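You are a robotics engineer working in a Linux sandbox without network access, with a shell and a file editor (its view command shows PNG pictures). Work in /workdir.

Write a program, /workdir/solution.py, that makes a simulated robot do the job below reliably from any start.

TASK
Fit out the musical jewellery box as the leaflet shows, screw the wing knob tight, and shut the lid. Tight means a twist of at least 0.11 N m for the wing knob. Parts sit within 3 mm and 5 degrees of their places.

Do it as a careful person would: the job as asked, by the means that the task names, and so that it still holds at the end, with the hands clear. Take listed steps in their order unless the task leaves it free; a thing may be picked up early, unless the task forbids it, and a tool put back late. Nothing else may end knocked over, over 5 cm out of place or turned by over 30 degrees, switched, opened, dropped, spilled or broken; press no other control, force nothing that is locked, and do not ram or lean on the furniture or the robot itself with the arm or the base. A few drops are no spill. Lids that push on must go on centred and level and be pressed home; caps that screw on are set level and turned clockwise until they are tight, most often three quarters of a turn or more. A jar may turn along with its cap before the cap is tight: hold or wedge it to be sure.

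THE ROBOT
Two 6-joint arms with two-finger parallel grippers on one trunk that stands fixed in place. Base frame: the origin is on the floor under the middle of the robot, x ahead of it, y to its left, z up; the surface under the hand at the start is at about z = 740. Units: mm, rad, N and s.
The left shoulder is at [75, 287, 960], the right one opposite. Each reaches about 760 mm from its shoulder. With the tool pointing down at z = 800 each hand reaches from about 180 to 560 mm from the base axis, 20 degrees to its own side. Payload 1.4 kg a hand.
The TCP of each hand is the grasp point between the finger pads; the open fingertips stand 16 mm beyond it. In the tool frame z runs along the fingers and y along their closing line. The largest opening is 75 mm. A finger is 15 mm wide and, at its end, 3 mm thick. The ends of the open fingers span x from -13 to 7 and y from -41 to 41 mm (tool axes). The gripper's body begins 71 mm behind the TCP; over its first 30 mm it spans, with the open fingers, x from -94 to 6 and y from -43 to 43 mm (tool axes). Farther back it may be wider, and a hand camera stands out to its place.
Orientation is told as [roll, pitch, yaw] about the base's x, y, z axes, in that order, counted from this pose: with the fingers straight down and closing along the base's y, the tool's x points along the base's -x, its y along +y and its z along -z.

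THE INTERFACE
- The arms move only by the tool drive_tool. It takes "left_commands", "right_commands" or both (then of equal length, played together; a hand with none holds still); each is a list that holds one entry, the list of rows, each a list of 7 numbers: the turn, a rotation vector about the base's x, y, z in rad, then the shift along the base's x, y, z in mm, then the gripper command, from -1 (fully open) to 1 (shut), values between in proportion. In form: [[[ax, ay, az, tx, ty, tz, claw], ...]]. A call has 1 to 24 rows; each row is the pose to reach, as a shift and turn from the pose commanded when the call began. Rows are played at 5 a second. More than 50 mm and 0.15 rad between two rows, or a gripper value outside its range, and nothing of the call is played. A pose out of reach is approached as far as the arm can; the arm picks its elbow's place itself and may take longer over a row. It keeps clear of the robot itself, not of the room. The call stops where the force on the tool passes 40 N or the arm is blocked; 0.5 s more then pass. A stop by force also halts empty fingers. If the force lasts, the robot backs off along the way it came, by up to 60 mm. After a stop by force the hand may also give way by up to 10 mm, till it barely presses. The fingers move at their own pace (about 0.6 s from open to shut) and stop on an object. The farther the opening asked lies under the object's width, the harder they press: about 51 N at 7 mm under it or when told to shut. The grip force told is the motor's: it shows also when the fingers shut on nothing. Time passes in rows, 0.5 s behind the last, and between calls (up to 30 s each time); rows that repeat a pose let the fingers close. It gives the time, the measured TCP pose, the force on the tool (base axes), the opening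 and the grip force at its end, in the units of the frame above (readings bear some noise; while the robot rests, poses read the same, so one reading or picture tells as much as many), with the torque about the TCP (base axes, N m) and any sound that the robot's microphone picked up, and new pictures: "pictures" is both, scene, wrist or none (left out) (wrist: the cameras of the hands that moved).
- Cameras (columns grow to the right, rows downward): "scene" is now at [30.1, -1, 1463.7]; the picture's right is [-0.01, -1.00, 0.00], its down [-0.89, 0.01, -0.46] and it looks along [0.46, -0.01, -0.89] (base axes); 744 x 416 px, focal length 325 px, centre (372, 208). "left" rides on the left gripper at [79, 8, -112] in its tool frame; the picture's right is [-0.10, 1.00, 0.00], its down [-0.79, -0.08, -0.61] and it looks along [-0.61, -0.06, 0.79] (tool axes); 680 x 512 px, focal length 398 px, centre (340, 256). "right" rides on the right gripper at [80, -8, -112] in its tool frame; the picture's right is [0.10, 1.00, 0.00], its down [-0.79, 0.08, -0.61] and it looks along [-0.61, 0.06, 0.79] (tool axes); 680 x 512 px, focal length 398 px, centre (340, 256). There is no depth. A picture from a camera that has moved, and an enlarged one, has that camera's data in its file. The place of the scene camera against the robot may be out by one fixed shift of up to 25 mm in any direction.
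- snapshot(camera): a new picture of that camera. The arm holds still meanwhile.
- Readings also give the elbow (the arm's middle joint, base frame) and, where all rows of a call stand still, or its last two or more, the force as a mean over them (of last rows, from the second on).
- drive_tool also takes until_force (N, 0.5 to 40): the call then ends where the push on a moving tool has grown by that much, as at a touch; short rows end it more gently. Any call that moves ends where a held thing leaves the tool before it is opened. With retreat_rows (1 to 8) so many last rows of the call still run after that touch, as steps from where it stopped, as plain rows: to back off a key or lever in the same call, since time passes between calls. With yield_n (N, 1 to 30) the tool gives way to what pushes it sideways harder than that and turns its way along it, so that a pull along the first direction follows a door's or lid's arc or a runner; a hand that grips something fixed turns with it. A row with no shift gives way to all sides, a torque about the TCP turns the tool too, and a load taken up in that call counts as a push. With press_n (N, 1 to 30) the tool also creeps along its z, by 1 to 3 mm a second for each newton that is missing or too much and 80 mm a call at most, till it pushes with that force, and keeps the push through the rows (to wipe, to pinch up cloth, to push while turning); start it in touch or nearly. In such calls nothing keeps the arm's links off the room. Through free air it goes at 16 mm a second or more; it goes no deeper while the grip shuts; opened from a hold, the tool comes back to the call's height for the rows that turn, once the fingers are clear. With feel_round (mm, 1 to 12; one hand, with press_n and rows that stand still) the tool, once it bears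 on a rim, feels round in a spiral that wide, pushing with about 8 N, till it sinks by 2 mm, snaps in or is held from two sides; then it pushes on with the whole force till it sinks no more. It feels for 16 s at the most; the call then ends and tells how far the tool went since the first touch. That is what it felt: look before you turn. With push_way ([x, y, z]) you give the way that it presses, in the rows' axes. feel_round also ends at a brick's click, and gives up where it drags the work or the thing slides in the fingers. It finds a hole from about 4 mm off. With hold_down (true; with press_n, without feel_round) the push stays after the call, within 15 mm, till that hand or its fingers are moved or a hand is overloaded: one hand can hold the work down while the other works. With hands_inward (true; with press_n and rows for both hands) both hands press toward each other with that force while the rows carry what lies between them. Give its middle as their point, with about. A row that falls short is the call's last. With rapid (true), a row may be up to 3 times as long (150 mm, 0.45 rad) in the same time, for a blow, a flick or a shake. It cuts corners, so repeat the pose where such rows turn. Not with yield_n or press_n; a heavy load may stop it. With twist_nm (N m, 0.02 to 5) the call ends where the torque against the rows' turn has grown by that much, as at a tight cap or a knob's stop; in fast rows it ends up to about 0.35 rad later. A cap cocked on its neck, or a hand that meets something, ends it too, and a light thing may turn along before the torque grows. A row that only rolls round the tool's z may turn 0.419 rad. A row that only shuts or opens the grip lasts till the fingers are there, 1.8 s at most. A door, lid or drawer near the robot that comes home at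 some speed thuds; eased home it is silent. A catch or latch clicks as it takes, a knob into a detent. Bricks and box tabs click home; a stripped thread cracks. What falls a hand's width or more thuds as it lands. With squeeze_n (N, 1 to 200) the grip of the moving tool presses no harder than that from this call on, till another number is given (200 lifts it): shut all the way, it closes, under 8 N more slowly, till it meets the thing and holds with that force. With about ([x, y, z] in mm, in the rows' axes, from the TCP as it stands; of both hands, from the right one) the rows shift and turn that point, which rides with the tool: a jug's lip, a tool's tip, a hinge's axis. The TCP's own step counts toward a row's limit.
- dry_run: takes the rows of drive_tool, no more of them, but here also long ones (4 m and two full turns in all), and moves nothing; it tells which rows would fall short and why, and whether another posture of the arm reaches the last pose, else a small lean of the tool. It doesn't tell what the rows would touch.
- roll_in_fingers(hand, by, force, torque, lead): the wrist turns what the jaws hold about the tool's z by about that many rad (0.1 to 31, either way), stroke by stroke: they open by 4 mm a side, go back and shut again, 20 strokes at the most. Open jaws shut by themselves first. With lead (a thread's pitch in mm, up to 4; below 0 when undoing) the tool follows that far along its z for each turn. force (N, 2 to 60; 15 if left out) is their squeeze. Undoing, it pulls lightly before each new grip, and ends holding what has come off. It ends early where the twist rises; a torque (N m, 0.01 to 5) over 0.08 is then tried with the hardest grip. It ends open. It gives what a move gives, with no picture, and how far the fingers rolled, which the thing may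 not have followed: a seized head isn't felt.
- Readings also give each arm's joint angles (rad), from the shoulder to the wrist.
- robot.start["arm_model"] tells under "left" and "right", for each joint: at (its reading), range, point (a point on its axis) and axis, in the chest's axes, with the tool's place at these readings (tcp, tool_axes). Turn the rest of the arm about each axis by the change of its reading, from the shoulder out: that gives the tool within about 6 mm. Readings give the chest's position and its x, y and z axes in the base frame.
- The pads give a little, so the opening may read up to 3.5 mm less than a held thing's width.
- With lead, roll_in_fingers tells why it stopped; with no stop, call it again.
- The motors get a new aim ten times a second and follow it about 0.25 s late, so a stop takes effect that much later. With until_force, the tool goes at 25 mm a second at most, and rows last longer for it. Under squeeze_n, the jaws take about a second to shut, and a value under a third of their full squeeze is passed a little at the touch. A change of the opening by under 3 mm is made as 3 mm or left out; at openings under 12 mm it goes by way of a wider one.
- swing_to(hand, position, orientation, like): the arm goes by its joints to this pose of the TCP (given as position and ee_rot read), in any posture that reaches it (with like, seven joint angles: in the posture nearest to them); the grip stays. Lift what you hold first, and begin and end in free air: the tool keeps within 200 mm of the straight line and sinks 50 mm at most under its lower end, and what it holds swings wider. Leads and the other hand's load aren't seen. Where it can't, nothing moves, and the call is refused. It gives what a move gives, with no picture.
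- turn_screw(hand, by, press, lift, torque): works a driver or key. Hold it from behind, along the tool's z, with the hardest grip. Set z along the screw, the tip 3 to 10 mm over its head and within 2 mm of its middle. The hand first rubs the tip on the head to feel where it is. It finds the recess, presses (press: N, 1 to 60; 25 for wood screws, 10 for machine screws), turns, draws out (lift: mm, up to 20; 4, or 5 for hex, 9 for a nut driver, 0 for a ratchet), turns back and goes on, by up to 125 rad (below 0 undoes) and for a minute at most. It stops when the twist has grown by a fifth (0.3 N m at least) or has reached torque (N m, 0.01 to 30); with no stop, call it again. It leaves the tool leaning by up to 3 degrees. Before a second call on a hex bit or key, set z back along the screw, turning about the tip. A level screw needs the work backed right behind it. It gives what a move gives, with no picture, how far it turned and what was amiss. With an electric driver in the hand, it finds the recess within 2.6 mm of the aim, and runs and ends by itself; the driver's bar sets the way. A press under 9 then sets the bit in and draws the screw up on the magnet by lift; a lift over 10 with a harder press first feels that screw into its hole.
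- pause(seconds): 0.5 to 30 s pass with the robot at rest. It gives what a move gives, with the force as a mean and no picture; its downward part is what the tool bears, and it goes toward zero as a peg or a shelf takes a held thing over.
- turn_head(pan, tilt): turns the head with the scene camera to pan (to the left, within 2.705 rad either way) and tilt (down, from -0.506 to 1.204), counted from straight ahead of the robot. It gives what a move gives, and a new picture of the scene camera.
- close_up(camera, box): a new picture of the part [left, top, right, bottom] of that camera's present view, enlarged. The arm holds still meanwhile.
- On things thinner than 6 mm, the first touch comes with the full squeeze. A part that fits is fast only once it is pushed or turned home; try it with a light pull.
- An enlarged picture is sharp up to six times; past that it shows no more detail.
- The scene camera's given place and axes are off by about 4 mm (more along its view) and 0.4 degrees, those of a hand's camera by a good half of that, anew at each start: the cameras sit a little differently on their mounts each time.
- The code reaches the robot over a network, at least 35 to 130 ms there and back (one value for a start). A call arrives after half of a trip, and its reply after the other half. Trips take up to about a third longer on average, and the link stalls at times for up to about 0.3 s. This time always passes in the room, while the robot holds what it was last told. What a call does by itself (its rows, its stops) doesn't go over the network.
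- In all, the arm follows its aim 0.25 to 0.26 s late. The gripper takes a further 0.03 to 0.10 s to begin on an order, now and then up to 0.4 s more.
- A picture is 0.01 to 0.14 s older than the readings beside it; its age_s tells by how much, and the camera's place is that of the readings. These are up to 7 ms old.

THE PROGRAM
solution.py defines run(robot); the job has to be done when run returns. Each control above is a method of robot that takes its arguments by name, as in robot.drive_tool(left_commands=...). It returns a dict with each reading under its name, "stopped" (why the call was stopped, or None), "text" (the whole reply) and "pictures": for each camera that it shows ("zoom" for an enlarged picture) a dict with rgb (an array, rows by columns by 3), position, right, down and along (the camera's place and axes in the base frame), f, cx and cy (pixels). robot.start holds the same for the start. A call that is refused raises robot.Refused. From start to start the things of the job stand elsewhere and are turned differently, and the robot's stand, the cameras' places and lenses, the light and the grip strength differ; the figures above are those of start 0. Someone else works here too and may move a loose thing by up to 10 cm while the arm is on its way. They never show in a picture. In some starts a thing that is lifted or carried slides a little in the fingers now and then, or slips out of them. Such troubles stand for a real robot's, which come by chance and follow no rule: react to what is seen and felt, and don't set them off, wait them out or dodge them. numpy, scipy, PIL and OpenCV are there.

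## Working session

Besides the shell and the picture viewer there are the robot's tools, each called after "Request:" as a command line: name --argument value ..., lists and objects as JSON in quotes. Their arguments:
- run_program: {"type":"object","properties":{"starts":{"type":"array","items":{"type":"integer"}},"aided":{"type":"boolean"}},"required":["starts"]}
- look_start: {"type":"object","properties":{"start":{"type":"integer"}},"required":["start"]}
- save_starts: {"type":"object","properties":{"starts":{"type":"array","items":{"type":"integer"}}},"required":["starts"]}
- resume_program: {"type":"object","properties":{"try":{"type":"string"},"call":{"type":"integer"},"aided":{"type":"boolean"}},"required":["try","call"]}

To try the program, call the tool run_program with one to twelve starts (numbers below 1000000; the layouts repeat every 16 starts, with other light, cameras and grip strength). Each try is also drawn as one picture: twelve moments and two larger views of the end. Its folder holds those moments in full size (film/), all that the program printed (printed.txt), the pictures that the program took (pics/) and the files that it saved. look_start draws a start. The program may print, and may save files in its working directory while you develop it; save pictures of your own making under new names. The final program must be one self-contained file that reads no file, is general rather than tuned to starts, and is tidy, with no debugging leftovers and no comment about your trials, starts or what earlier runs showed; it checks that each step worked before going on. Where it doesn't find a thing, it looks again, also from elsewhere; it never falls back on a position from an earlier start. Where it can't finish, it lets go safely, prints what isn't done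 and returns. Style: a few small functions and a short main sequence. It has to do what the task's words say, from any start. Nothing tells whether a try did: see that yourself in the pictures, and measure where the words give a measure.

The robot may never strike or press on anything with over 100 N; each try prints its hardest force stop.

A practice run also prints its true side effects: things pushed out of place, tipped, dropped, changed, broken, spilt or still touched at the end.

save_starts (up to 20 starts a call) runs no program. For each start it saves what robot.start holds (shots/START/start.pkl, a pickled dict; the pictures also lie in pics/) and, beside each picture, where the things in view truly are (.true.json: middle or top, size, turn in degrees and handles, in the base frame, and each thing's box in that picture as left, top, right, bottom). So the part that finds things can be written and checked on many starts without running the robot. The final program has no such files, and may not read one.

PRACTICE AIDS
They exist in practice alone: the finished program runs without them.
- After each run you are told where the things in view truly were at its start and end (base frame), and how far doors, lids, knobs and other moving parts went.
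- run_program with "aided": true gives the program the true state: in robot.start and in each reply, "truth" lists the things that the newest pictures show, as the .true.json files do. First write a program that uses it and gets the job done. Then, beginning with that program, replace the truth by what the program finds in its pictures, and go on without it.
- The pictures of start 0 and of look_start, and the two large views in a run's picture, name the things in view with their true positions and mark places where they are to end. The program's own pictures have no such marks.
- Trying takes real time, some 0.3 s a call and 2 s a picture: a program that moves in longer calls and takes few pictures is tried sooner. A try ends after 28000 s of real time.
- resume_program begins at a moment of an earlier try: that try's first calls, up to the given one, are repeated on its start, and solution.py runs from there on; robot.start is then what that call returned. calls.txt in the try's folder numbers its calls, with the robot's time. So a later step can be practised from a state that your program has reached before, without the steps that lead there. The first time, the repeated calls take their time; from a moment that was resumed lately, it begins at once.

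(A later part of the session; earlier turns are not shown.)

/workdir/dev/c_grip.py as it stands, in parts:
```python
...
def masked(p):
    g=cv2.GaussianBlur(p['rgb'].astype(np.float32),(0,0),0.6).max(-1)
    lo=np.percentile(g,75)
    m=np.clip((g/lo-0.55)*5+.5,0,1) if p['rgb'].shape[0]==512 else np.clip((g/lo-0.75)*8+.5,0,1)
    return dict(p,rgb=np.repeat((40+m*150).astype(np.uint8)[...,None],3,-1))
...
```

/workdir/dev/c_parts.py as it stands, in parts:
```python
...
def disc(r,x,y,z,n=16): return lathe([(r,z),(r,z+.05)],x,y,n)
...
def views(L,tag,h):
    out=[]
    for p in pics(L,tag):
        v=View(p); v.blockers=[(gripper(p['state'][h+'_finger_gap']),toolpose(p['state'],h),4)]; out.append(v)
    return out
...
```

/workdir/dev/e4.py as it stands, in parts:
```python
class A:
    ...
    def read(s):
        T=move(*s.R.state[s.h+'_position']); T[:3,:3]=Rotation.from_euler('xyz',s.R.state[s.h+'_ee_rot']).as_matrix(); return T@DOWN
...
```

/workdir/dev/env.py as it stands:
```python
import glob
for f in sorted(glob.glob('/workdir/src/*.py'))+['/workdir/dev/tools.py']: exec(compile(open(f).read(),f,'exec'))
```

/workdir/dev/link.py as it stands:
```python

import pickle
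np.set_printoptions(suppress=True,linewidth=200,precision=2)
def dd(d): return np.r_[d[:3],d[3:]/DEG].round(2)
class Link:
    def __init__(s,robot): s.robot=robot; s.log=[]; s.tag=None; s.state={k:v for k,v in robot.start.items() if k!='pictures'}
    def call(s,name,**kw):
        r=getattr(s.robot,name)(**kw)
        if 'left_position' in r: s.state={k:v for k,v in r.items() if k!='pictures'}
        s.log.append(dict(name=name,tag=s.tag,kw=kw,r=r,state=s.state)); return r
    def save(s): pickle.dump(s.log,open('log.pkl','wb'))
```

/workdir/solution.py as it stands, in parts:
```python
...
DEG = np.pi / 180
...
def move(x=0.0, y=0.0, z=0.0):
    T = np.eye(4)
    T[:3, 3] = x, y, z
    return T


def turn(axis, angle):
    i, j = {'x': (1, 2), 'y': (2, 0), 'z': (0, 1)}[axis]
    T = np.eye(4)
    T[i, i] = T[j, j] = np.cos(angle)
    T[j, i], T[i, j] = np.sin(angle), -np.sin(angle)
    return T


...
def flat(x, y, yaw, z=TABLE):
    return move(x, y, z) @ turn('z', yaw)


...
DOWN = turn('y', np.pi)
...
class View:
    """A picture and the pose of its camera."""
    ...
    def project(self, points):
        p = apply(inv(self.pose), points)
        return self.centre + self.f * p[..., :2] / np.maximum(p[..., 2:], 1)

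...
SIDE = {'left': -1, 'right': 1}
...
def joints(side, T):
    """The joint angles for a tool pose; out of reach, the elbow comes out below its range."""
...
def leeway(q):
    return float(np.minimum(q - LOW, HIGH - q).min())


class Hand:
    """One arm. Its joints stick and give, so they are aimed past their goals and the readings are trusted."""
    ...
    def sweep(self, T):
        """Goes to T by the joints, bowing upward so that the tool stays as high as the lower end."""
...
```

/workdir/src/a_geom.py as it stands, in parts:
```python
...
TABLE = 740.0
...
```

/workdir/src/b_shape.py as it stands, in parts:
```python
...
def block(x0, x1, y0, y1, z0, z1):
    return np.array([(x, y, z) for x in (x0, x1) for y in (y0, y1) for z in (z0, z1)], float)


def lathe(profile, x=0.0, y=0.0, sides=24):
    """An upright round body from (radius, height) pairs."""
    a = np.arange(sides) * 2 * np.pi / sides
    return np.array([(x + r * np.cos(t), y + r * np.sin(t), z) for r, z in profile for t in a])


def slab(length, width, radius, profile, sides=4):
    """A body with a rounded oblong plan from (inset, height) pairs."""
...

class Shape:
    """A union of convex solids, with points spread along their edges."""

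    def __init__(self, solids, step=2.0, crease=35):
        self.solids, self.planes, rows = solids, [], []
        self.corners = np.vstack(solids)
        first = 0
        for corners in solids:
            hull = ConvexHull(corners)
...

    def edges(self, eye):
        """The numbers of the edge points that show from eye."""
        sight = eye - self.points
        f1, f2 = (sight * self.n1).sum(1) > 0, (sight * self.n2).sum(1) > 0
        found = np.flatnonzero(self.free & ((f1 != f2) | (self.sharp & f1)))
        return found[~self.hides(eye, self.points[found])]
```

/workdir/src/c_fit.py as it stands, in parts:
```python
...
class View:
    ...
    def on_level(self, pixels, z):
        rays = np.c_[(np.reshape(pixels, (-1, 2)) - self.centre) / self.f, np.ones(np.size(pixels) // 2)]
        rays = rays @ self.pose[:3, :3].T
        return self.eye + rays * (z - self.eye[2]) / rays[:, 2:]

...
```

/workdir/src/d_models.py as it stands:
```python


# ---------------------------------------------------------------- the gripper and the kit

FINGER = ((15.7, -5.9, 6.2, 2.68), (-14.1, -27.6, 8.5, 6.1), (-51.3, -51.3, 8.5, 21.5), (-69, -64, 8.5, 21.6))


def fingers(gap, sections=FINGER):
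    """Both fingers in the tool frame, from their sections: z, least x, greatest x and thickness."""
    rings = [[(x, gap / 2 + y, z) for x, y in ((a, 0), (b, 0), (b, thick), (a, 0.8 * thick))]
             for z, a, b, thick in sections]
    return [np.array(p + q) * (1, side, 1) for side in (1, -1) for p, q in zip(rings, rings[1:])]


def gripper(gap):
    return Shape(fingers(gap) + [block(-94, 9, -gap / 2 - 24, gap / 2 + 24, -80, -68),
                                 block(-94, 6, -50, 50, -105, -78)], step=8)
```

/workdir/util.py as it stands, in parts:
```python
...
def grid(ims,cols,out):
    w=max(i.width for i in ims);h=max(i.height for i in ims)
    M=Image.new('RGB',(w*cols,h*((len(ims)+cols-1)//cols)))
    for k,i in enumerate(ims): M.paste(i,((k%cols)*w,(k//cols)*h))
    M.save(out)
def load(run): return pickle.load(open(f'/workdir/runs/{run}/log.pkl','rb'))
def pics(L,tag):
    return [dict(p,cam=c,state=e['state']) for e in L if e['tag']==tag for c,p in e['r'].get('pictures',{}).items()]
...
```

View /tmp/a.png

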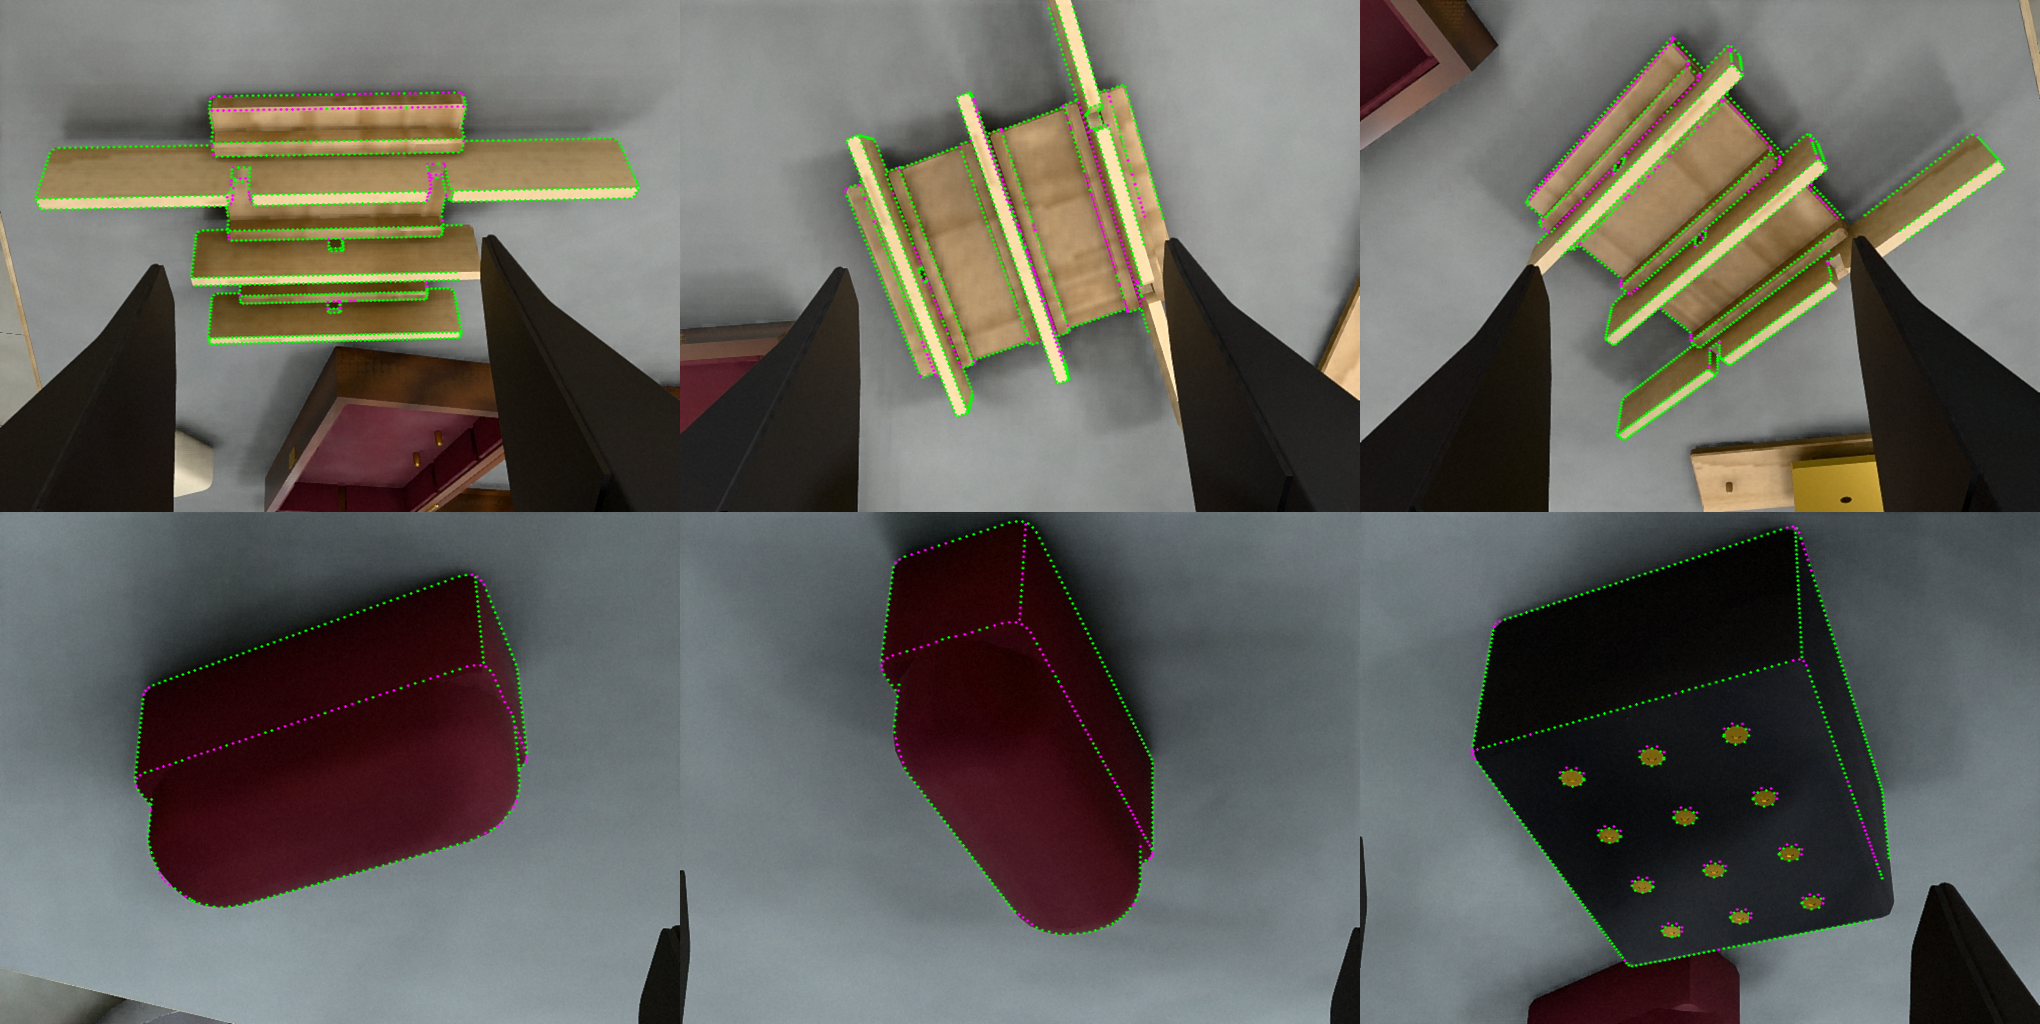

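```bash
cd /workdir && cat > dev/layouts.py <<'E'
import json,glob,pickle
def layout(s):
    out={}
    src=[json.load(open(f))['things'] for f in glob.glob(f'/workdir/shots/{s}/pics/*.true.json')]
    t=pickle.load(open(f'/workdir/d0/log{s}.pkl','rb'))
    for r in t:
        if 'truth' in r: src.append(r['truth']['things'] if isinstance(r['truth'],dict) else r['truth'])
    for l in src:
        for t in l:
            if 'size' in t: out[(t['name'],*t['centre'])]=t
    return list(out.values())
if __name__=='__main__':
    import numpy as np,cv2
    from PIL import Image
    im=np.full((4*290,4*480,3),255,np.uint8); ALL={}
    for s in range(16):
        o=np.array([240+480*(s%4),300+290*(s//4)]); P=lambda x,y:(o+np.array([-y,-x])/3).astype(int)
        for y in (300,-300): cv2.circle(im,tuple(P(60,y).tolist()),int(490/3),(225,225,225))
        ALL[s]=layout(s)
        for t in ALL[s]:
            a=np.radians(t['yaw']); R=np.array([[np.cos(a),-np.sin(a)],[np.sin(a),np.cos(a)]]); w,h=t['size'][0]/2,t['size'][1]/2
            col={'ring roll':(200,0,0),'watch pillow':(0,160,0),'earring pad':(0,0,0),'music movement':(230,150,0),'wing knob':(255,0,255),'leaflet':(0,0,255)}.get(t['name'],(120,120,120))
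            if abs(t['centre'][1])>700 or t['centre'][0]>900: continue
            for dy in ((0,134) if t['name']=='jewellery box' else (0,)):
                cv2.polylines(im,[np.array([P(*(R@(x,y+dy)+t['centre'][:2])) for x,y in ((-w,-h),(w,-h),(w,h),(-w,h))])],True,col,1,cv2.LINE_AA)
        cv2.putText(im,str(s),tuple(P(100,0).tolist()),0,.7,(0,0,0))
        print(s,len(ALL[s]),[(t['centre'],t['yaw'],t['size']) for t in ALL[s] if t['name']=='leaflet'])
    Image.fromarray(im).save('/tmp/a.png'); pickle.dump(ALL,open('/workdir/dev/layouts.pkl','wb'))
E
python3 dev/layouts.py
```

```text
0 17 []
1 17 []
2 18 [([734.0, -55.0, 873.0], -90.0, [420.0, 193.0, 265.0])]
3 18 []
4 16 []
5 18 []
6 18 []
7 16 []
8 17 []
9 18 []
10 18 []
11 17 []
12 18 []
13 18 []
14 18 []
15 16 []
```

View /tmp/a.png

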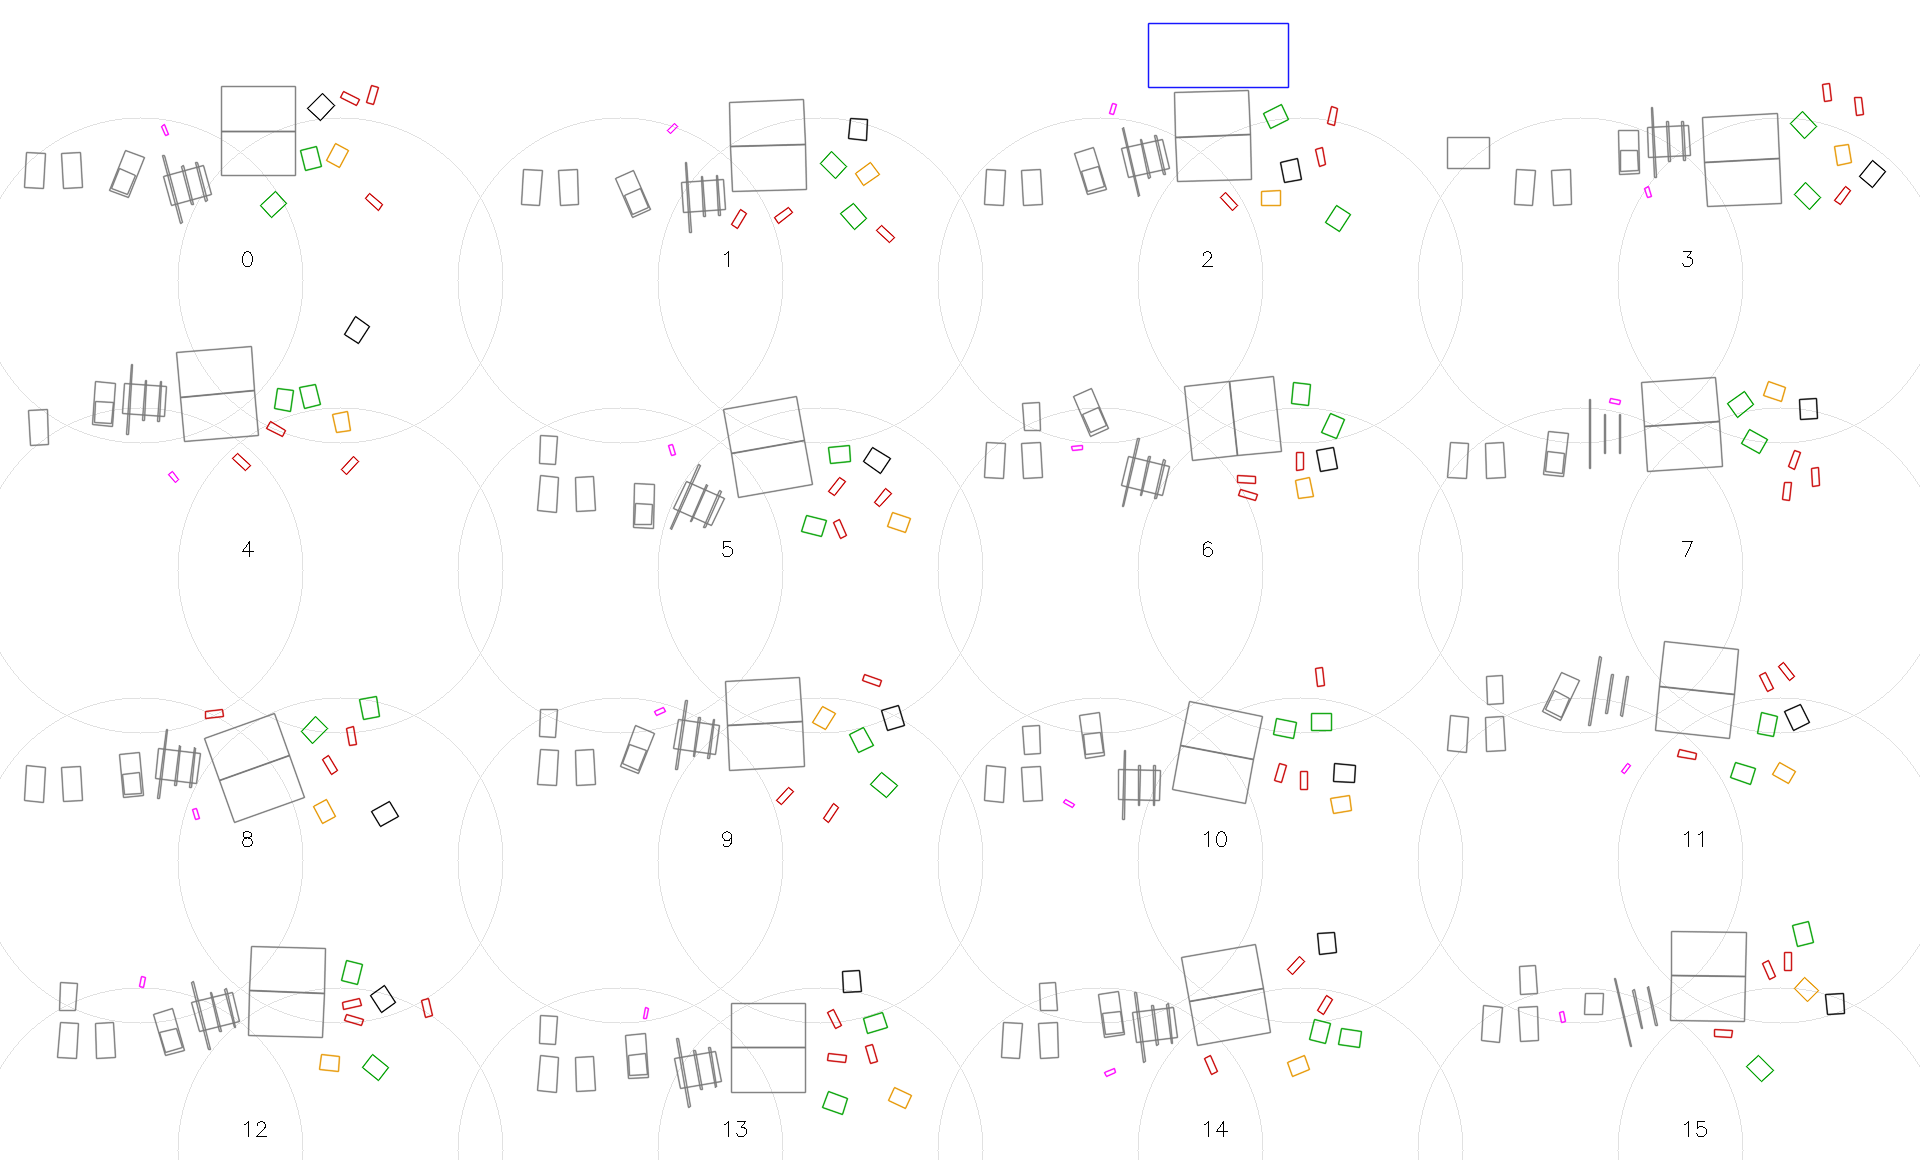

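```bash
cd /workdir && python3 - <<'E'
s=open('src/b_shape.py').read()
s=s.replace('''class Shape:''','''def disc(radius, x, y, z, sides=16):
    """A hole or a dot, of which only the rim matters."""
    return lathe([(radius, z), (radius, z + 0.05)], x, y, sides)


def plank(corners, thickness=5.1):
    return np.array([(x, y, z) for x, z in corners for y in (-thickness / 2, thickness / 2)])


def rounding(radius, z, way):
    """The (inset, height) pairs of a rounded top (way 1) or bottom (way -1)."""
    return [(radius * (1 - np.cos(a)), z - way * radius * (1 - np.sin(a))) for a in np.linspace(0, np.pi / 2, 4)]


class Shape:''')
s=s.replace('''    def edges(self, eye):''','''    def distance(self, points):
        """About how far the nearest of the points lies outside the shape."""
        outside = np.maximum(self.corners.min(0) - points, points - self.corners.max(0)).max(1)
        near = points[outside < 12]
        if not len(near):
            return outside.min()
        return min(12, *((near @ p[:, :3].T + p[:, 3]).max(1).min() for p in self.planes))

    def edges(self, eye):''')
open('src/b_shape.py','w').write(s)
s=open('src/d_models.py').read()
s+='''

BOTH = (1, -1)
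HINGE = move(0, 67, 34)
BOX = Shape([block(-105, 105, -60, 60, 0, 5)]
            + [block(-112, 112, 60 * s, 67 * s, 0, 34) for s in BOTH]
            + [block(105 * s, 112 * s, -60, 60, 0, 34) for s in BOTH]
            + [block(a, b, 57 * s, 60 * s, 5, 31) for s in BOTH for a, b in ((-102, -38.2), (-31.8, 31.8), (38.2, 102))]
            + [block(102 * s, 105 * s, 3.2 * t, 60 * t, 5, 31) for s in BOTH for t in BOTH]
            + [lathe([(2.3, 5), (2.3, 13.3), (1.5, 17.3)], 21 * s, 37.5, 12) for s in BOTH]
            + [lathe([(1.8, 71.3 * s - 10), (1.8, 71.3 * s + 10)], 35, 67, 12)[:, ::-1] for s in BOTH], step=3)
LID = Shape([block(-112, 112, a, b, 0, 33) for a, b in ((-134, -127), (-7, -0.15))]
            + [block(105 * s, 112 * s, -127, -7, 0, 33) for s in BOTH]
            + [block(-105, 105, a, b, 29.5, 33) for a, b in ((-127, -117), (-17, -7))]
            + [block(95 * s, 105 * s, -117, -17, 29.5, 33) for s in BOTH], step=4)
LONG_DIVIDER = Shape([plank([(-102.8, 0), (102.8, 0), (104.6, 1.8), (104.6, 12.5), (-104.6, 12.5), (-104.6, 1.8)]),
                      plank([(31.9, 12.5), (31.9, 23.5), (30.7, 26), (-30.7, 26), (-31.9, 23.5), (-31.9, 12.5)])]
                     + [plank([(38.1, 12.5), (104.6, 12.5), (104.6, 26), (39.3, 26), (38.1, 23.5)]) * (s, 1, 1)
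                        for s in BOTH], step=1.5)
SHORT_DIVIDER = Shape([plank([(-59.5, 13.3), (59.5, 13.3), (59.5, 26), (-59.5, 26)])]
                      + [plank([(3, 0), (57.7, 0), (59.5, 1.8), (59.5, 13.3), (3, 13.3)]) * (s, 1, 1) for s in BOTH],
                      step=1.5)
RACK = Shape([block(-45, 45, -62.5, 62.5, 0, 8)]
             + [block(-45, 45, y + 3.1 * s, y + 9.1 * s, 8, 15) for y in (-45, 0, 45) for s in BOTH], step=3)
MOVEMENT = Shape([slab(56, 44, 2, [(0, 0), (0, 4)], 2), lathe([(13, 4), (13, 22), (12, 23)], 0, 8),
                  lathe([(2.55, 23), (2.55, 34), (1.7, 35)], 0, 8, 12),
                  lathe([(5.55, -16.7), (5.55, 16.7)], 11.7, -14.4, 16)[:, ::-1]]
                 + [disc(3, 21 * s, 8, 4) for s in BOTH]
                 + [block(18.9 * s, 23.1 * s, -20, -9, 4, 22.9) for s in BOTH], step=1.5)
COVER = Shape([slab(62, 52.4, 2.2, [(0, 0), (0, 4.8)], 2), disc(3.4, 0, 8, 4.8)], step=1.5)
KNOB = Shape([lathe([(6, 0), (6, 12), (5, 13)]), disc(2.85, 0, 0, -0.05, 12), block(-8.5, 8.5, -2, 2, 13.1, 22)]
             + [lathe([(7.5, -2.03), (7.5, 2.03)], 8.5 * s, 18.5)[:, [0, 2, 1]] for s in BOTH], step=1)
ROLL = Shape([slab(20.7, 53, 2, [(0, 0), (0, 17.6)], 2), slab(20.7, 53.3, 9.5, [(0, 17.6)] + rounding(6, 31.5, 1), 3)],
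             step=1.5, crease=170)
PILLOW = Shape([slab(62, 49, 8.8, rounding(6.1, 0, -1) + rounding(5.8, 34, 1), 3)], step=2)
PAD = Shape([slab(62, 51.8, 1, [(0, 0), (0, 29.2)], 2)]
            + [disc(1.95, 14.2 * i, 13.2 * j, 29.6, 8) for i in (-1.5, -0.5, 0.5, 1.5) for j in (-1, 0, 1)], step=2)
'''
open('src/d_models.py','w').write(s)
E
cat > dev/e7.py <<'E'
def run(robot):
    L=Link(robot)
    try:
        H={s:Hand(L,s) for s in ('left','right')}
        for h,a in H.items():
            a.sweep(flat(180,-520*SIDE[h],-0.9*SIDE[h],980)@turn('y',-.45)@DOWN)
        r=L.call('turn_head',pan=0,tilt=1.0); L.tag='tile'
        v=View(r['pictures']['scene'])
        for x0,x1 in ((150,330),(330,560),(560,860)):
            uv=v.project(np.array([(x,y,z) for x in (x0,x1) for y in (-680,480) for z in (740,780)],float))
        uv=v.project(np.array([(x,y,740) for x in (170,860) for y in (-680,480)],float))
        lo,hi=np.maximum(uv.min(0),0),np.minimum(uv.max(0),v.size)
        n=np.ceil((hi-lo)/(v.size*v.f/1250-2)).astype(int); cell=((hi-lo)/n/v.size).max()*v.size+2; print(v.f,lo,hi,n,cell)
        for u in np.linspace(lo[0],hi[0]-cell[0],n[0]):
            for w in np.linspace(lo[1],hi[1]-cell[1],n[1]):
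                L.call('close_up',camera='scene',box=[u,w,u+cell[0],w+cell[1]])
        truth=r['truth']['things'] if isinstance(r['truth'],dict) else r['truth']
        b=[t for t in truth if t['name']=='jewellery box'][0]; B=flat(*b['centre'][:2],b['yaw']*DEG)
        for h,a in H.items():
            L.tag='park_'+h; L.call('snapshot',camera=h); k=0; home=a.pose
            c=B[:3,3]; out=np.arctan2(c[1]+300*SIDE[h],c[0]-60)
            for yaw,up in ((0,150),(-60,90),(60,90)):
                for pitch in (0,15,30,40):
                    T=flat(c[0],c[1],out,740+up)@turn('y',-pitch*DEG)@turn('z',yaw*DEG)@DOWN
                    if leeway(joints(h,T))>.06: break
                else: continue
                L.tag=None; a.sweep(T); L.call('pause',seconds=.5); L.tag='box_'+h; L.call('snapshot',camera=h)
            L.tag=None; a.sweep(home)
    finally: L.save()
E
cat src/*.py dev/link.py dev/e7.py > solution.py; python3 -c "
import time;t=time.time()
exec(open('solution.py').read());print(time.time()-t)
for h in SIDE: print(joints(h,flat(180,-520*SIDE[h],-0.9*SIDE[h],980)@turn('y',-.45)@DOWN))"
```

```text
0.30049991607666016
[-1.1  -0.33  2.12  0.91  1.49 -0.18]
[-1.1  -0.33  2.12  0.91  1.49 -0.18]
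```

Request:
run_program --starts '[100,101,102,103,104,105,106,107]' --aided true

```text
start 100: the program ran to its end; ended at 62 s after 38 calls; force stops 0; side effects: none; picture: runs/012_start100/film.png
truly, at the start (base frame, mm): jewellery box middle [521.0, 61.0, 757.0], turned -85.0 degrees; long divider middle [572.0, 331.0, 761.0], turned -4.0 degrees; short divider middle [569.0, 286.0, 761.0], turned -4.0 degrees; short divider middle [566.0, 241.0, 761.0], turned -4.0 degrees; music movement middle [503.0, -305.0, 757.0], turned -170.0 degrees; movement cover middle [533.0, 409.0, 756.0], turned -4.0 degrees; ring roll middle [384.0, -4.0, 757.0], turned -43.0 degrees; ring roll middle [482.0, -109.0, 757.0], turned 151.0 degrees; ring roll middle [373.0, -330.0, 757.0], turned -134.0 degrees; watch pillow middle [581.0, -210.0, 757.0], turned -168.0 degrees; watch pillow middle [571.0, -132.0, 757.0], turned -10.0 degrees; earring pad middle [779.0, -351.0, 755.0], turned -32.0 degrees; wing knob middle [339.0, 199.0, 746.0], turned -142.0 degrees; divider rack middle [569.0, 286.0, 748.0], turned -94.0 degrees; jewellery box glass lid middle [655.0, 71.0, 753.0], turned to 180.0 degrees (shut 0.0, open 180.0); parts rest middle [558.0, 407.0, 747.0], turned -4.0 degrees
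truly, at the end (base frame, mm): jewellery box middle [521.0, 61.0, 757.0], turned -85.0 degrees; long divider middle [572.0, 331.0, 761.0], turned -4.0 degrees; short divider middle [569.0, 286.0, 761.0], turned -4.0 degrees; short divider middle [566.0, 241.0, 761.0], turned -4.0 degrees; music movement middle [503.0, -305.0, 757.0], turned -170.0 degrees; movement cover middle [533.0, 409.0, 756.0], turned -4.0 degrees; ring roll middle [384.0, -4.0, 757.0], turned -43.0 degrees; ring roll middle [482.0, -109.0, 757.0], turned 151.0 degrees; ring roll middle [373.0, -330.0, 757.0], turned -134.0 degrees; watch pillow middle [581.0, -210.0, 757.0], turned -168.0 degrees; watch pillow middle [571.0, -132.0, 757.0], turned -10.0 degrees; earring pad middle [779.0, -351.0, 755.0], turned -32.0 degrees; wing knob middle [339.0, 199.0, 746.0], turned -142.0 degrees; card drawer middle [488.0, 604.0, 755.0], turned -87.0 degrees; card drawer middle [488.0, 715.0, 755.0], turned -94.0 degrees
truly, parts that move: jewellery box glass lid turns from 0 (shut) to 180 (open) degrees: 180 at the start, 180 to 180 on the way, 180 at the end
317.9 [149.13 117.21] [685.85 338.11] [3 3] [180.91 102.03]

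start 101: the program ran to its end; ended at 59 s after 36 calls; force stops 0; side effects: none; picture: runs/012_start101/film.png
truly, at the start (base frame, mm): jewellery box middle [362.0, -155.0, 757.0], turned -80.0 degrees; long divider middle [279.0, 104.0, 761.0], turned -24.0 degrees; short divider middle [260.0, 63.0, 761.0], turned -24.0 degrees; short divider middle [242.0, 22.0, 761.0], turned -24.0 degrees; music movement middle [203.0, -537.0, 757.0], turned -106.0 degrees; movement cover middle [227.0, 229.0, 756.0], turned -2.0 degrees; ring roll middle [311.0, -351.0, 757.0], turned 53.0 degrees; ring roll middle [277.0, -488.0, 757.0], turned 50.0 degrees; ring roll middle [182.0, -360.0, 757.0], turned 114.0 degrees; watch pillow middle [407.0, -359.0, 757.0], turned 96.0 degrees; watch pillow middle [192.0, -282.0, 757.0], turned -106.0 degrees; earring pad middle [389.0, -470.0, 755.0], turned 57.0 degrees; wing knob middle [419.0, 143.0, 746.0], turned -164.0 degrees; divider rack middle [260.0, 63.0, 748.0], turned -114.0 degrees; parts rest middle [252.0, 229.0, 747.0], turned -2.0 degrees; jewellery box glass lid middle [495.0, -131.0, 753.0], turned to 180.0 degrees (shut 0.0, open 180.0)
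truly, at the end (base frame, mm): jewellery box middle [362.0, -155.0, 757.0], turned -80.0 degrees; long divider middle [279.0, 104.0, 761.0], turned -24.0 degrees; short divider middle [260.0, 63.0, 761.0], turned -24.0 degrees; short divider middle [242.0, 22.0, 761.0], turned -24.0 degrees; music movement middle [203.0, -537.0, 757.0], turned -106.0 degrees; movement cover middle [227.0, 229.0, 756.0], turned -2.0 degrees; ring roll middle [311.0, -351.0, 757.0], turned 53.0 degrees; ring roll middle [277.0, -488.0, 757.0], turned 50.0 degrees; ring roll middle [182.0, -360.0, 757.0], turned 114.0 degrees; watch pillow middle [407.0, -359.0, 757.0], turned 96.0 degrees; watch pillow middle [192.0, -282.0, 757.0], turned -106.0 degrees; earring pad middle [389.0, -470.0, 755.0], turned 57.0 degrees; wing knob middle [419.0, 143.0, 746.0], turned -164.0 degrees; card drawer middle [288.0, 516.0, 755.0], turned -94.0 degrees; card drawer middle [288.0, 405.0, 755.0], turned -87.0 degrees; ring pad middle [420.0, 515.0, 751.0], turned -93.0 degrees
truly, parts that move: jewellery box glass lid turns from 0 (shut) to 180 (open) degrees: 180 at the start, 180 to 180 on the way, 180 at the end
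314.3 [151.76 119.1 ] [682.87 337.15] [3 3] [179.04 100.99]

start 102: the program ran to its end; ended at 61 s after 38 calls; force stops 0; side effects: none; picture: runs/012_start102/film.png
truly, at the start (base frame, mm): jewellery box middle [507.0, -33.0, 757.0], turned -174.0 degrees; long divider middle [353.0, 208.0, 761.0], turned -13.0 degrees; short divider middle [342.0, 164.0, 761.0], turned -13.0 degrees; short divider middle [332.0, 120.0, 761.0], turned -13.0 degrees; music movement middle [305.0, -313.0, 757.0], turned 11.0 degrees; movement cover middle [510.0, 317.0, 756.0], turned 24.0 degrees; ring roll middle [285.0, -143.0, 757.0], turned -17.0 degrees; ring roll middle [386.0, -300.0, 757.0], turned 93.0 degrees; ring roll middle [331.0, -140.0, 757.0], turned -2.0 degrees; watch pillow middle [492.0, -400.0, 757.0], turned 156.0 degrees; watch pillow middle [588.0, -303.0, 757.0], turned 175.0 degrees; earring pad middle [392.0, -381.0, 755.0], turned 10.0 degrees; wing knob middle [427.0, 368.0, 746.0], turned -83.0 degrees; divider rack middle [342.0, 164.0, 748.0], turned -103.0 degrees; jewellery box glass lid middle [520.0, -167.0, 753.0], turned to 180.0 degrees (shut 0.0, open 180.0); parts rest middle [533.0, 327.0, 747.0], turned 24.0 degrees
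truly, at the end (base frame, mm): jewellery box middle [507.0, -33.0, 757.0], turned -174.0 degrees; long divider middle [353.0, 208.0, 761.0], turned -13.0 degrees; short divider middle [342.0, 164.0, 761.0], turned -13.0 degrees; short divider middle [332.0, 120.0, 761.0], turned -13.0 degrees; music movement middle [305.0, -313.0, 757.0], turned 11.0 degrees; movement cover middle [510.0, 317.0, 756.0], turned 24.0 degrees; ring roll middle [285.0, -143.0, 757.0], turned -17.0 degrees; ring roll middle [386.0, -300.0, 757.0], turned 93.0 degrees; ring roll middle [331.0, -140.0, 757.0], turned -2.0 degrees; watch pillow middle [492.0, -400.0, 757.0], turned 156.0 degrees; watch pillow middle [588.0, -303.0, 757.0], turned 175.0 degrees; earring pad middle [392.0, -381.0, 755.0], turned 10.0 degrees; wing knob middle [427.0, 368.0, 746.0], turned -83.0 degrees; card drawer middle [388.0, 504.0, 755.0], turned -87.0 degrees; card drawer middle [388.0, 615.0, 755.0], turned -94.0 degrees; brooch pad middle [520.0, 505.0, 751.0], turned -87.0 degrees
truly, parts that move: jewellery box glass lid turns from 0 (shut) to 180 (open) degrees: 180 at the start, 180 to 180 on the way, 180 at the end
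264.3 [186.46 133.08] [633.08 316.79] [3 3] [150.87  85.24]

start 103: the program ran to its end; ended at 57 s after 38 calls; force stops 0; side effects: none; picture: runs/012_start103/film.png
truly, at the start (base frame, mm): jewellery box middle [430.0, -10.0, 757.0], turned -86.0 degrees; long divider middle [468.0, 270.0, 761.0], turned 0.0 degrees; short divider middle [468.0, 225.0, 761.0], turned 0.0 degrees; short divider middle [468.0, 180.0, 761.0], turned 0.0 degrees; music movement middle [595.0, -284.0, 757.0], turned -109.0 degrees; movement cover middle [383.0, 375.0, 756.0], turned -7.0 degrees; ring roll middle [296.0, -321.0, 757.0], turned -96.0 degrees; ring roll middle [391.0, -344.0, 757.0], turned 70.0 degrees; ring roll middle [339.0, -407.0, 757.0], turned 95.0 degrees; watch pillow middle [446.0, -223.0, 757.0], turned 60.0 degrees; watch pillow middle [557.0, -182.0, 757.0], turned 126.0 degrees; earring pad middle [543.0, -386.0, 755.0], turned 3.0 degrees; wing knob middle [565.0, 194.0, 746.0], turned -104.0 degrees; card drawer middle [388.0, 554.0, 755.0], turned -87.0 degrees; parts rest middle [408.0, 372.0, 747.0], turned -7.0 degrees; card drawer middle [388.0, 665.0, 755.0], turned -94.0 degrees
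truly, at the end (base frame, mm): jewellery box middle [430.0, -10.0, 757.0], turned -86.0 degrees; long divider middle [468.0, 270.0, 761.0], turned 0.0 degrees; short divider middle [468.0, 225.0, 761.0], turned 0.0 degrees; short divider middle [468.0, 180.0, 761.0], turned 0.0 degrees; music movement middle [595.0, -284.0, 757.0], turned -109.0 degrees; movement cover middle [383.0, 375.0, 756.0], turned -7.0 degrees; ring roll middle [296.0, -321.0, 757.0], turned -96.0 degrees; ring roll middle [391.0, -344.0, 757.0], turned 70.0 degrees; ring roll middle [339.0, -407.0, 757.0], turned 95.0 degrees; watch pillow middle [446.0, -223.0, 757.0], turned 60.0 degrees; watch pillow middle [557.0, -182.0, 757.0], turned 126.0 degrees; earring pad middle [543.0, -386.0, 755.0], turned 3.0 degrees; wing knob middle [565.0, 194.0, 746.0], turned -104.0 degrees; card drawer middle [388.0, 554.0, 755.0], turned -87.0 degrees; card drawer middle [388.0, 665.0, 755.0], turned -94.0 degrees; parts rest middle [408.0, 372.0, 747.0], turned -7.0 degrees
truly, parts that move: jewellery box glass lid turns from 0 (shut) to 180 (open) degrees: 180 at the start, 180 to 180 on the way, 180 at the end
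278.0 [177.01 129.67] [647.02 322.58] [3 3] [158.67  89.6 ]

start 104: the program ran to its end; ended at 58 s after 37 calls; force stops 0; side effects: none; picture: runs/012_start104/film.png
truly, at the start (base frame, mm): jewellery box middle [273.0, -66.0, 757.0], turned -70.0 degrees; long divider middle [348.0, 232.0, 761.0], turned -7.0 degrees; short divider middle [343.0, 187.0, 761.0], turned -7.0 degrees; short divider middle [337.0, 142.0, 761.0], turned -7.0 degrees; music movement middle [205.0, -253.0, 757.0], turned 28.0 degrees; movement cover middle [289.0, 324.0, 756.0], turned 6.0 degrees; ring roll middle [498.0, 77.0, 757.0], turned -176.0 degrees; ring roll middle [431.0, -335.0, 757.0], turned -79.0 degrees; ring roll middle [345.0, -269.0, 757.0], turned -59.0 degrees; watch pillow middle [450.0, -223.0, 757.0], turned -45.0 degrees; watch pillow middle [516.0, -389.0, 757.0], turned 9.0 degrees; earring pad middle [198.0, -435.0, 755.0], turned -61.0 degrees; wing knob middle [197.0, 132.0, 746.0], turned 12.0 degrees; jewellery box glass lid middle [399.0, -21.0, 753.0], turned to 180.0 degrees (shut 0.0, open 180.0); divider rack middle [343.0, 187.0, 748.0], turned -97.0 degrees; parts rest middle [314.0, 326.0, 747.0], turned 6.0 degrees
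truly, at the end (base frame, mm): jewellery box middle [273.0, -66.0, 757.0], turned -70.0 degrees; long divider middle [348.0, 232.0, 761.0], turned -7.0 degrees; short divider middle [343.0, 187.0, 761.0], turned -7.0 degrees; short divider middle [337.0, 142.0, 761.0], turned -7.0 degrees; music movement middle [205.0, -253.0, 757.0], turned 28.0 degrees; movement cover middle [289.0, 324.0, 756.0], turned 6.0 degrees; ring roll middle [498.0, 77.0, 757.0], turned -176.0 degrees; ring roll middle [431.0, -335.0, 757.0], turned -79.0 degrees; ring roll middle [345.0, -269.0, 757.0], turned -59.0 degrees; watch pillow middle [450.0, -223.0, 757.0], turned -45.0 degrees; watch pillow middle [516.0, -389.0, 757.0], turned 9.0 degrees; earring pad middle [198.0, -435.0, 755.0], turned -61.0 degrees; wing knob middle [197.0, 132.0, 746.0], turned 12.0 degrees; card drawer middle [288.0, 504.0, 755.0], turned -87.0 degrees; card drawer middle [288.0, 615.0, 755.0], turned -94.0 degrees; parts rest middle [314.0, 326.0, 747.0], turned 6.0 degrees
truly, parts that move: jewellery box glass lid turns from 0 (shut) to 180 (open) degrees: 180 at the start, 180 to 180 on the way, 180 at the end
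291.8 [167.47 125.32] [660.54 327.75] [3 3] [166.36  93.9 ]

start 105: the program ran to its end; ended at 61 s after 36 calls; force stops 0; side effects: none; picture: runs/012_start105/film.png
truly, at the start (base frame, mm): jewellery box middle [402.0, -138.0, 757.0], turned -87.0 degrees; long divider middle [436.0, 115.0, 761.0], turned -8.0 degrees; short divider middle [429.0, 70.0, 761.0], turned -8.0 degrees; short divider middle [423.0, 26.0, 761.0], turned -8.0 degrees; music movement middle [486.0, -312.0, 757.0], turned -30.0 degrees; movement cover middle [368.0, 257.0, 756.0], turned -21.0 degrees; ring roll middle [201.0, -333.0, 757.0], turned -124.0 degrees; ring roll middle [252.0, -196.0, 757.0], turned -133.0 degrees; ring roll middle [598.0, -456.0, 757.0], turned 160.0 degrees; watch pillow middle [420.0, -424.0, 757.0], turned -152.0 degrees; watch pillow middle [285.0, -492.0, 757.0], turned 51.0 degrees; earring pad middle [486.0, -519.0, 755.0], turned 17.0 degrees; wing knob middle [505.0, 180.0, 746.0], turned -67.0 degrees; divider rack middle [429.0, 70.0, 748.0], turned -98.0 degrees; jewellery box glass lid middle [536.0, -130.0, 753.0], turned to 180.0 degrees (shut 0.0, open 180.0); parts rest middle [391.0, 248.0, 747.0], turned -21.0 degrees
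truly, at the end (base frame, mm): jewellery box middle [402.0, -138.0, 757.0], turned -87.0 degrees; long divider middle [436.0, 115.0, 761.0], turned -8.0 degrees; short divider middle [429.0, 70.0, 761.0], turned -8.0 degrees; short divider middle [423.0, 26.0, 761.0], turned -8.0 degrees; music movement middle [486.0, -312.0, 757.0], turned -30.0 degrees; movement cover middle [368.0, 257.0, 756.0], turned -21.0 degrees; ring roll middle [201.0, -333.0, 757.0], turned -124.0 degrees; ring roll middle [252.0, -196.0, 757.0], turned -133.0 degrees; ring roll middle [598.0, -456.0, 757.0], turned 160.0 degrees; watch pillow middle [420.0, -424.0, 757.0], turned -152.0 degrees; watch pillow middle [285.0, -492.0, 757.0], turned 51.0 degrees; earring pad middle [486.0, -519.0, 755.0], turned 17.0 degrees; wing knob middle [505.0, 180.0, 746.0], turned -67.0 degrees; card drawer middle [338.0, 515.0, 755.0], turned -94.0 degrees; card drawer middle [338.0, 404.0, 755.0], turned -87.0 degrees; ring pad middle [470.0, 515.0, 751.0], turned -93.0 degrees
truly, parts that move: jewellery box glass lid turns from 0 (shut) to 180 (open) degrees: 180 at the start, 180 to 180 on the way, 180 at the end
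284.4 [172.38 127.48] [652.92 325.23] [3 3] [162.18  91.56]

start 106: the program ran to its end; ended at 59 s after 37 calls; force stops 0; side effects: none; picture: runs/012_start106/film.png
truly, at the start (base frame, mm): jewellery box middle [316.0, -39.0, 757.0], turned -101.0 degrees; long divider middle [285.0, 227.0, 761.0], turned -1.0 degrees; short divider middle [284.0, 182.0, 761.0], turned -1.0 degrees; short divider middle [284.0, 137.0, 761.0], turned -1.0 degrees; music movement middle [226.0, -424.0, 757.0], turned 99.0 degrees; movement cover middle [409.0, 320.0, 756.0], turned 7.0 degrees; ring roll middle [609.0, -361.0, 757.0], turned 96.0 degrees; ring roll middle [320.0, -242.0, 757.0], turned -105.0 degrees; ring roll middle [298.0, -312.0, 757.0], turned 92.0 degrees; watch pillow middle [455.0, -255.0, 757.0], turned -102.0 degrees; watch pillow middle [474.0, -364.0, 757.0], turned -90.0 degrees; earring pad middle [320.0, -434.0, 755.0], turned -94.0 degrees; wing knob middle [229.0, 392.0, 746.0], turned 61.0 degrees; divider rack middle [284.0, 182.0, 748.0], turned -91.0 degrees; parts rest middle [434.0, 323.0, 747.0], turned 7.0 degrees; jewellery box glass lid middle [448.0, -65.0, 753.0], turned to 180.0 degrees (shut 0.0, open 180.0)
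truly, at the end (base frame, mm): jewellery box middle [316.0, -39.0, 757.0], turned -101.0 degrees; long divider middle [285.0, 227.0, 761.0], turned -1.0 degrees; short divider middle [284.0, 182.0, 761.0], turned -1.0 degrees; short divider middle [284.0, 137.0, 761.0], turned -1.0 degrees; music movement middle [226.0, -424.0, 757.0], turned 99.0 degrees; movement cover middle [409.0, 320.0, 756.0], turned 7.0 degrees; ring roll middle [609.0, -361.0, 757.0], turned 96.0 degrees; ring roll middle [320.0, -242.0, 757.0], turned -105.0 degrees; ring roll middle [298.0, -312.0, 757.0], turned 92.0 degrees; watch pillow middle [455.0, -255.0, 757.0], turned -102.0 degrees; watch pillow middle [474.0, -364.0, 757.0], turned -90.0 degrees; earring pad middle [320.0, -434.0, 755.0], turned -94.0 degrees; wing knob middle [229.0, 392.0, 746.0], turned 61.0 degrees; card drawer middle [288.0, 504.0, 755.0], turned -87.0 degrees; card drawer middle [288.0, 615.0, 755.0], turned -94.0 degrees; brooch pad middle [420.0, 505.0, 751.0], turned -87.0 degrees
truly, parts that move: jewellery box glass lid turns from 0 (shut) to 180 (open) degrees: 180 at the start, 180 to 180 on the way, 180 at the end
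272.5 [180.84 130.98] [641.38 320.11] [3 3] [155.51  87.84]

start 107: the program ran to its end; ended at 62 s after 38 calls; force stops 0; side effects: none; picture: runs/012_start107/film.png
truly, at the start (base frame, mm): jewellery box middle [503.0, -44.0, 757.0], turned -96.0 degrees; long divider middle [566.0, 255.0, 761.0], turned -9.0 degrees; short divider middle [558.0, 211.0, 761.0], turned -9.0 degrees; short divider middle [551.0, 166.0, 761.0], turned -9.0 degrees; music movement middle [321.0, -312.0, 757.0], turned -119.0 degrees; movement cover middle [528.0, 367.0, 756.0], turned -25.0 degrees; ring roll middle [376.0, -22.0, 757.0], turned 168.0 degrees; ring roll middle [594.0, -259.0, 757.0], turned 117.0 degrees; ring roll middle [626.0, -320.0, 757.0], turned -52.0 degrees; watch pillow middle [466.0, -262.0, 757.0], turned 168.0 degrees; watch pillow middle [320.0, -189.0, 757.0], turned -109.0 degrees; earring pad middle [488.0, -351.0, 755.0], turned 26.0 degrees; wing knob middle [335.0, 162.0, 746.0], turned -39.0 degrees; divider rack middle [558.0, 211.0, 748.0], turned -99.0 degrees; jewellery box glass lid middle [636.0, -58.0, 753.0], turned to 180.0 degrees (shut 0.0, open 180.0); parts rest middle [551.0, 357.0, 747.0], turned -25.0 degrees
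truly, at the end (base frame, mm): jewellery box middle [503.0, -44.0, 757.0], turned -96.0 degrees; long divider middle [566.0, 255.0, 761.0], turned -9.0 degrees; short divider middle [558.0, 211.0, 761.0], turned -9.0 degrees; short divider middle [551.0, 166.0, 761.0], turned -9.0 degrees; music movement middle [321.0, -312.0, 757.0], turned -119.0 degrees; movement cover middle [528.0, 367.0, 756.0], turned -25.0 degrees; ring roll middle [376.0, -22.0, 757.0], turned 168.0 degrees; ring roll middle [594.0, -259.0, 757.0], turned 117.0 degrees; ring roll middle [626.0, -320.0, 757.0], turned -52.0 degrees; watch pillow middle [466.0, -262.0, 757.0], turned 168.0 degrees; watch pillow middle [320.0, -189.0, 757.0], turned -109.0 degrees; earring pad middle [488.0, -351.0, 755.0], turned 26.0 degrees; wing knob middle [335.0, 162.0, 746.0], turned -39.0 degrees; card drawer middle [438.0, 554.0, 755.0], turned -87.0 degrees; card drawer middle [438.0, 665.0, 755.0], turned -94.0 degrees
truly, parts that move: jewellery box glass lid turns from 0 (shut) to 180 (open) degrees: 180 at the start, 180 to 180 on the way, 180 at the end
259.8 [189.81 134.1 ] [628.64 314.49] [3 3] [148.28  83.79]
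```

```bash
cd /workdir && cat > src/g_find.py <<'E'


# ---------------------------------------------------------------- finding things on the table

AREA = (130, 870, -700, 500)  # the part of the table that is searched: least and greatest x and y
SCALE = 1.25  # pixels to the mm in a plan


def plan_of(views):
    """Joins views from one spot into a picture that looks straight down; unseen pixels are masked."""
    x0, x1, y0, y1 = AREA
    eye, size = views[0].eye, (int((y1 - y0) * SCALE), int((x1 - x0) * SCALE))
    picture = dict(rgb=np.zeros((*size[::-1], 3), np.uint8), f=SCALE * (eye[2] - TABLE), position=eye,
                   cx=SCALE * (y1 - eye[1]), cy=SCALE * (x1 - eye[0]),
                   right=(0, -1, 0), down=(-1, 0, 0), along=(0, 0, -1))
    ground = View(picture).on_level(np.mgrid[:size[0], :size[1]].T, TABLE)
    seen = np.zeros(len(ground), bool)
    for view in views:
        uv = view.project(ground).astype(np.float32)
        new = ((uv > 0) & (uv < view.size - 1)).all(1) & ~seen
        warped = cv2.remap(view.rgb, uv.reshape(*size[::-1], 2), None, cv2.INTER_CUBIC)
        picture['rgb'].reshape(-1, 3)[new] = warped.reshape(-1, 3)[new]
        seen |= new
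    plan = View(picture)
    plan.mask = seen.reshape(size[::-1])
    return plan
E
cat > /tmp/v.py <<'E'
exec(open('/workdir/dev/env.py').read())
ims=[]
for s in (100,101,104,102,106,107):
    L=load(f'012_start{s}'); t=time.time(); P=plan_of([View(p) for p in pics(L,'tile')]); ims.append(Image.fromarray(P.rgb).resize((1000,617)))
print(time.time()-t)
grid(ims,2,'/tmp/a.png')
E
python3 /tmp/v.py
```

```text
0.7399084568023682
```

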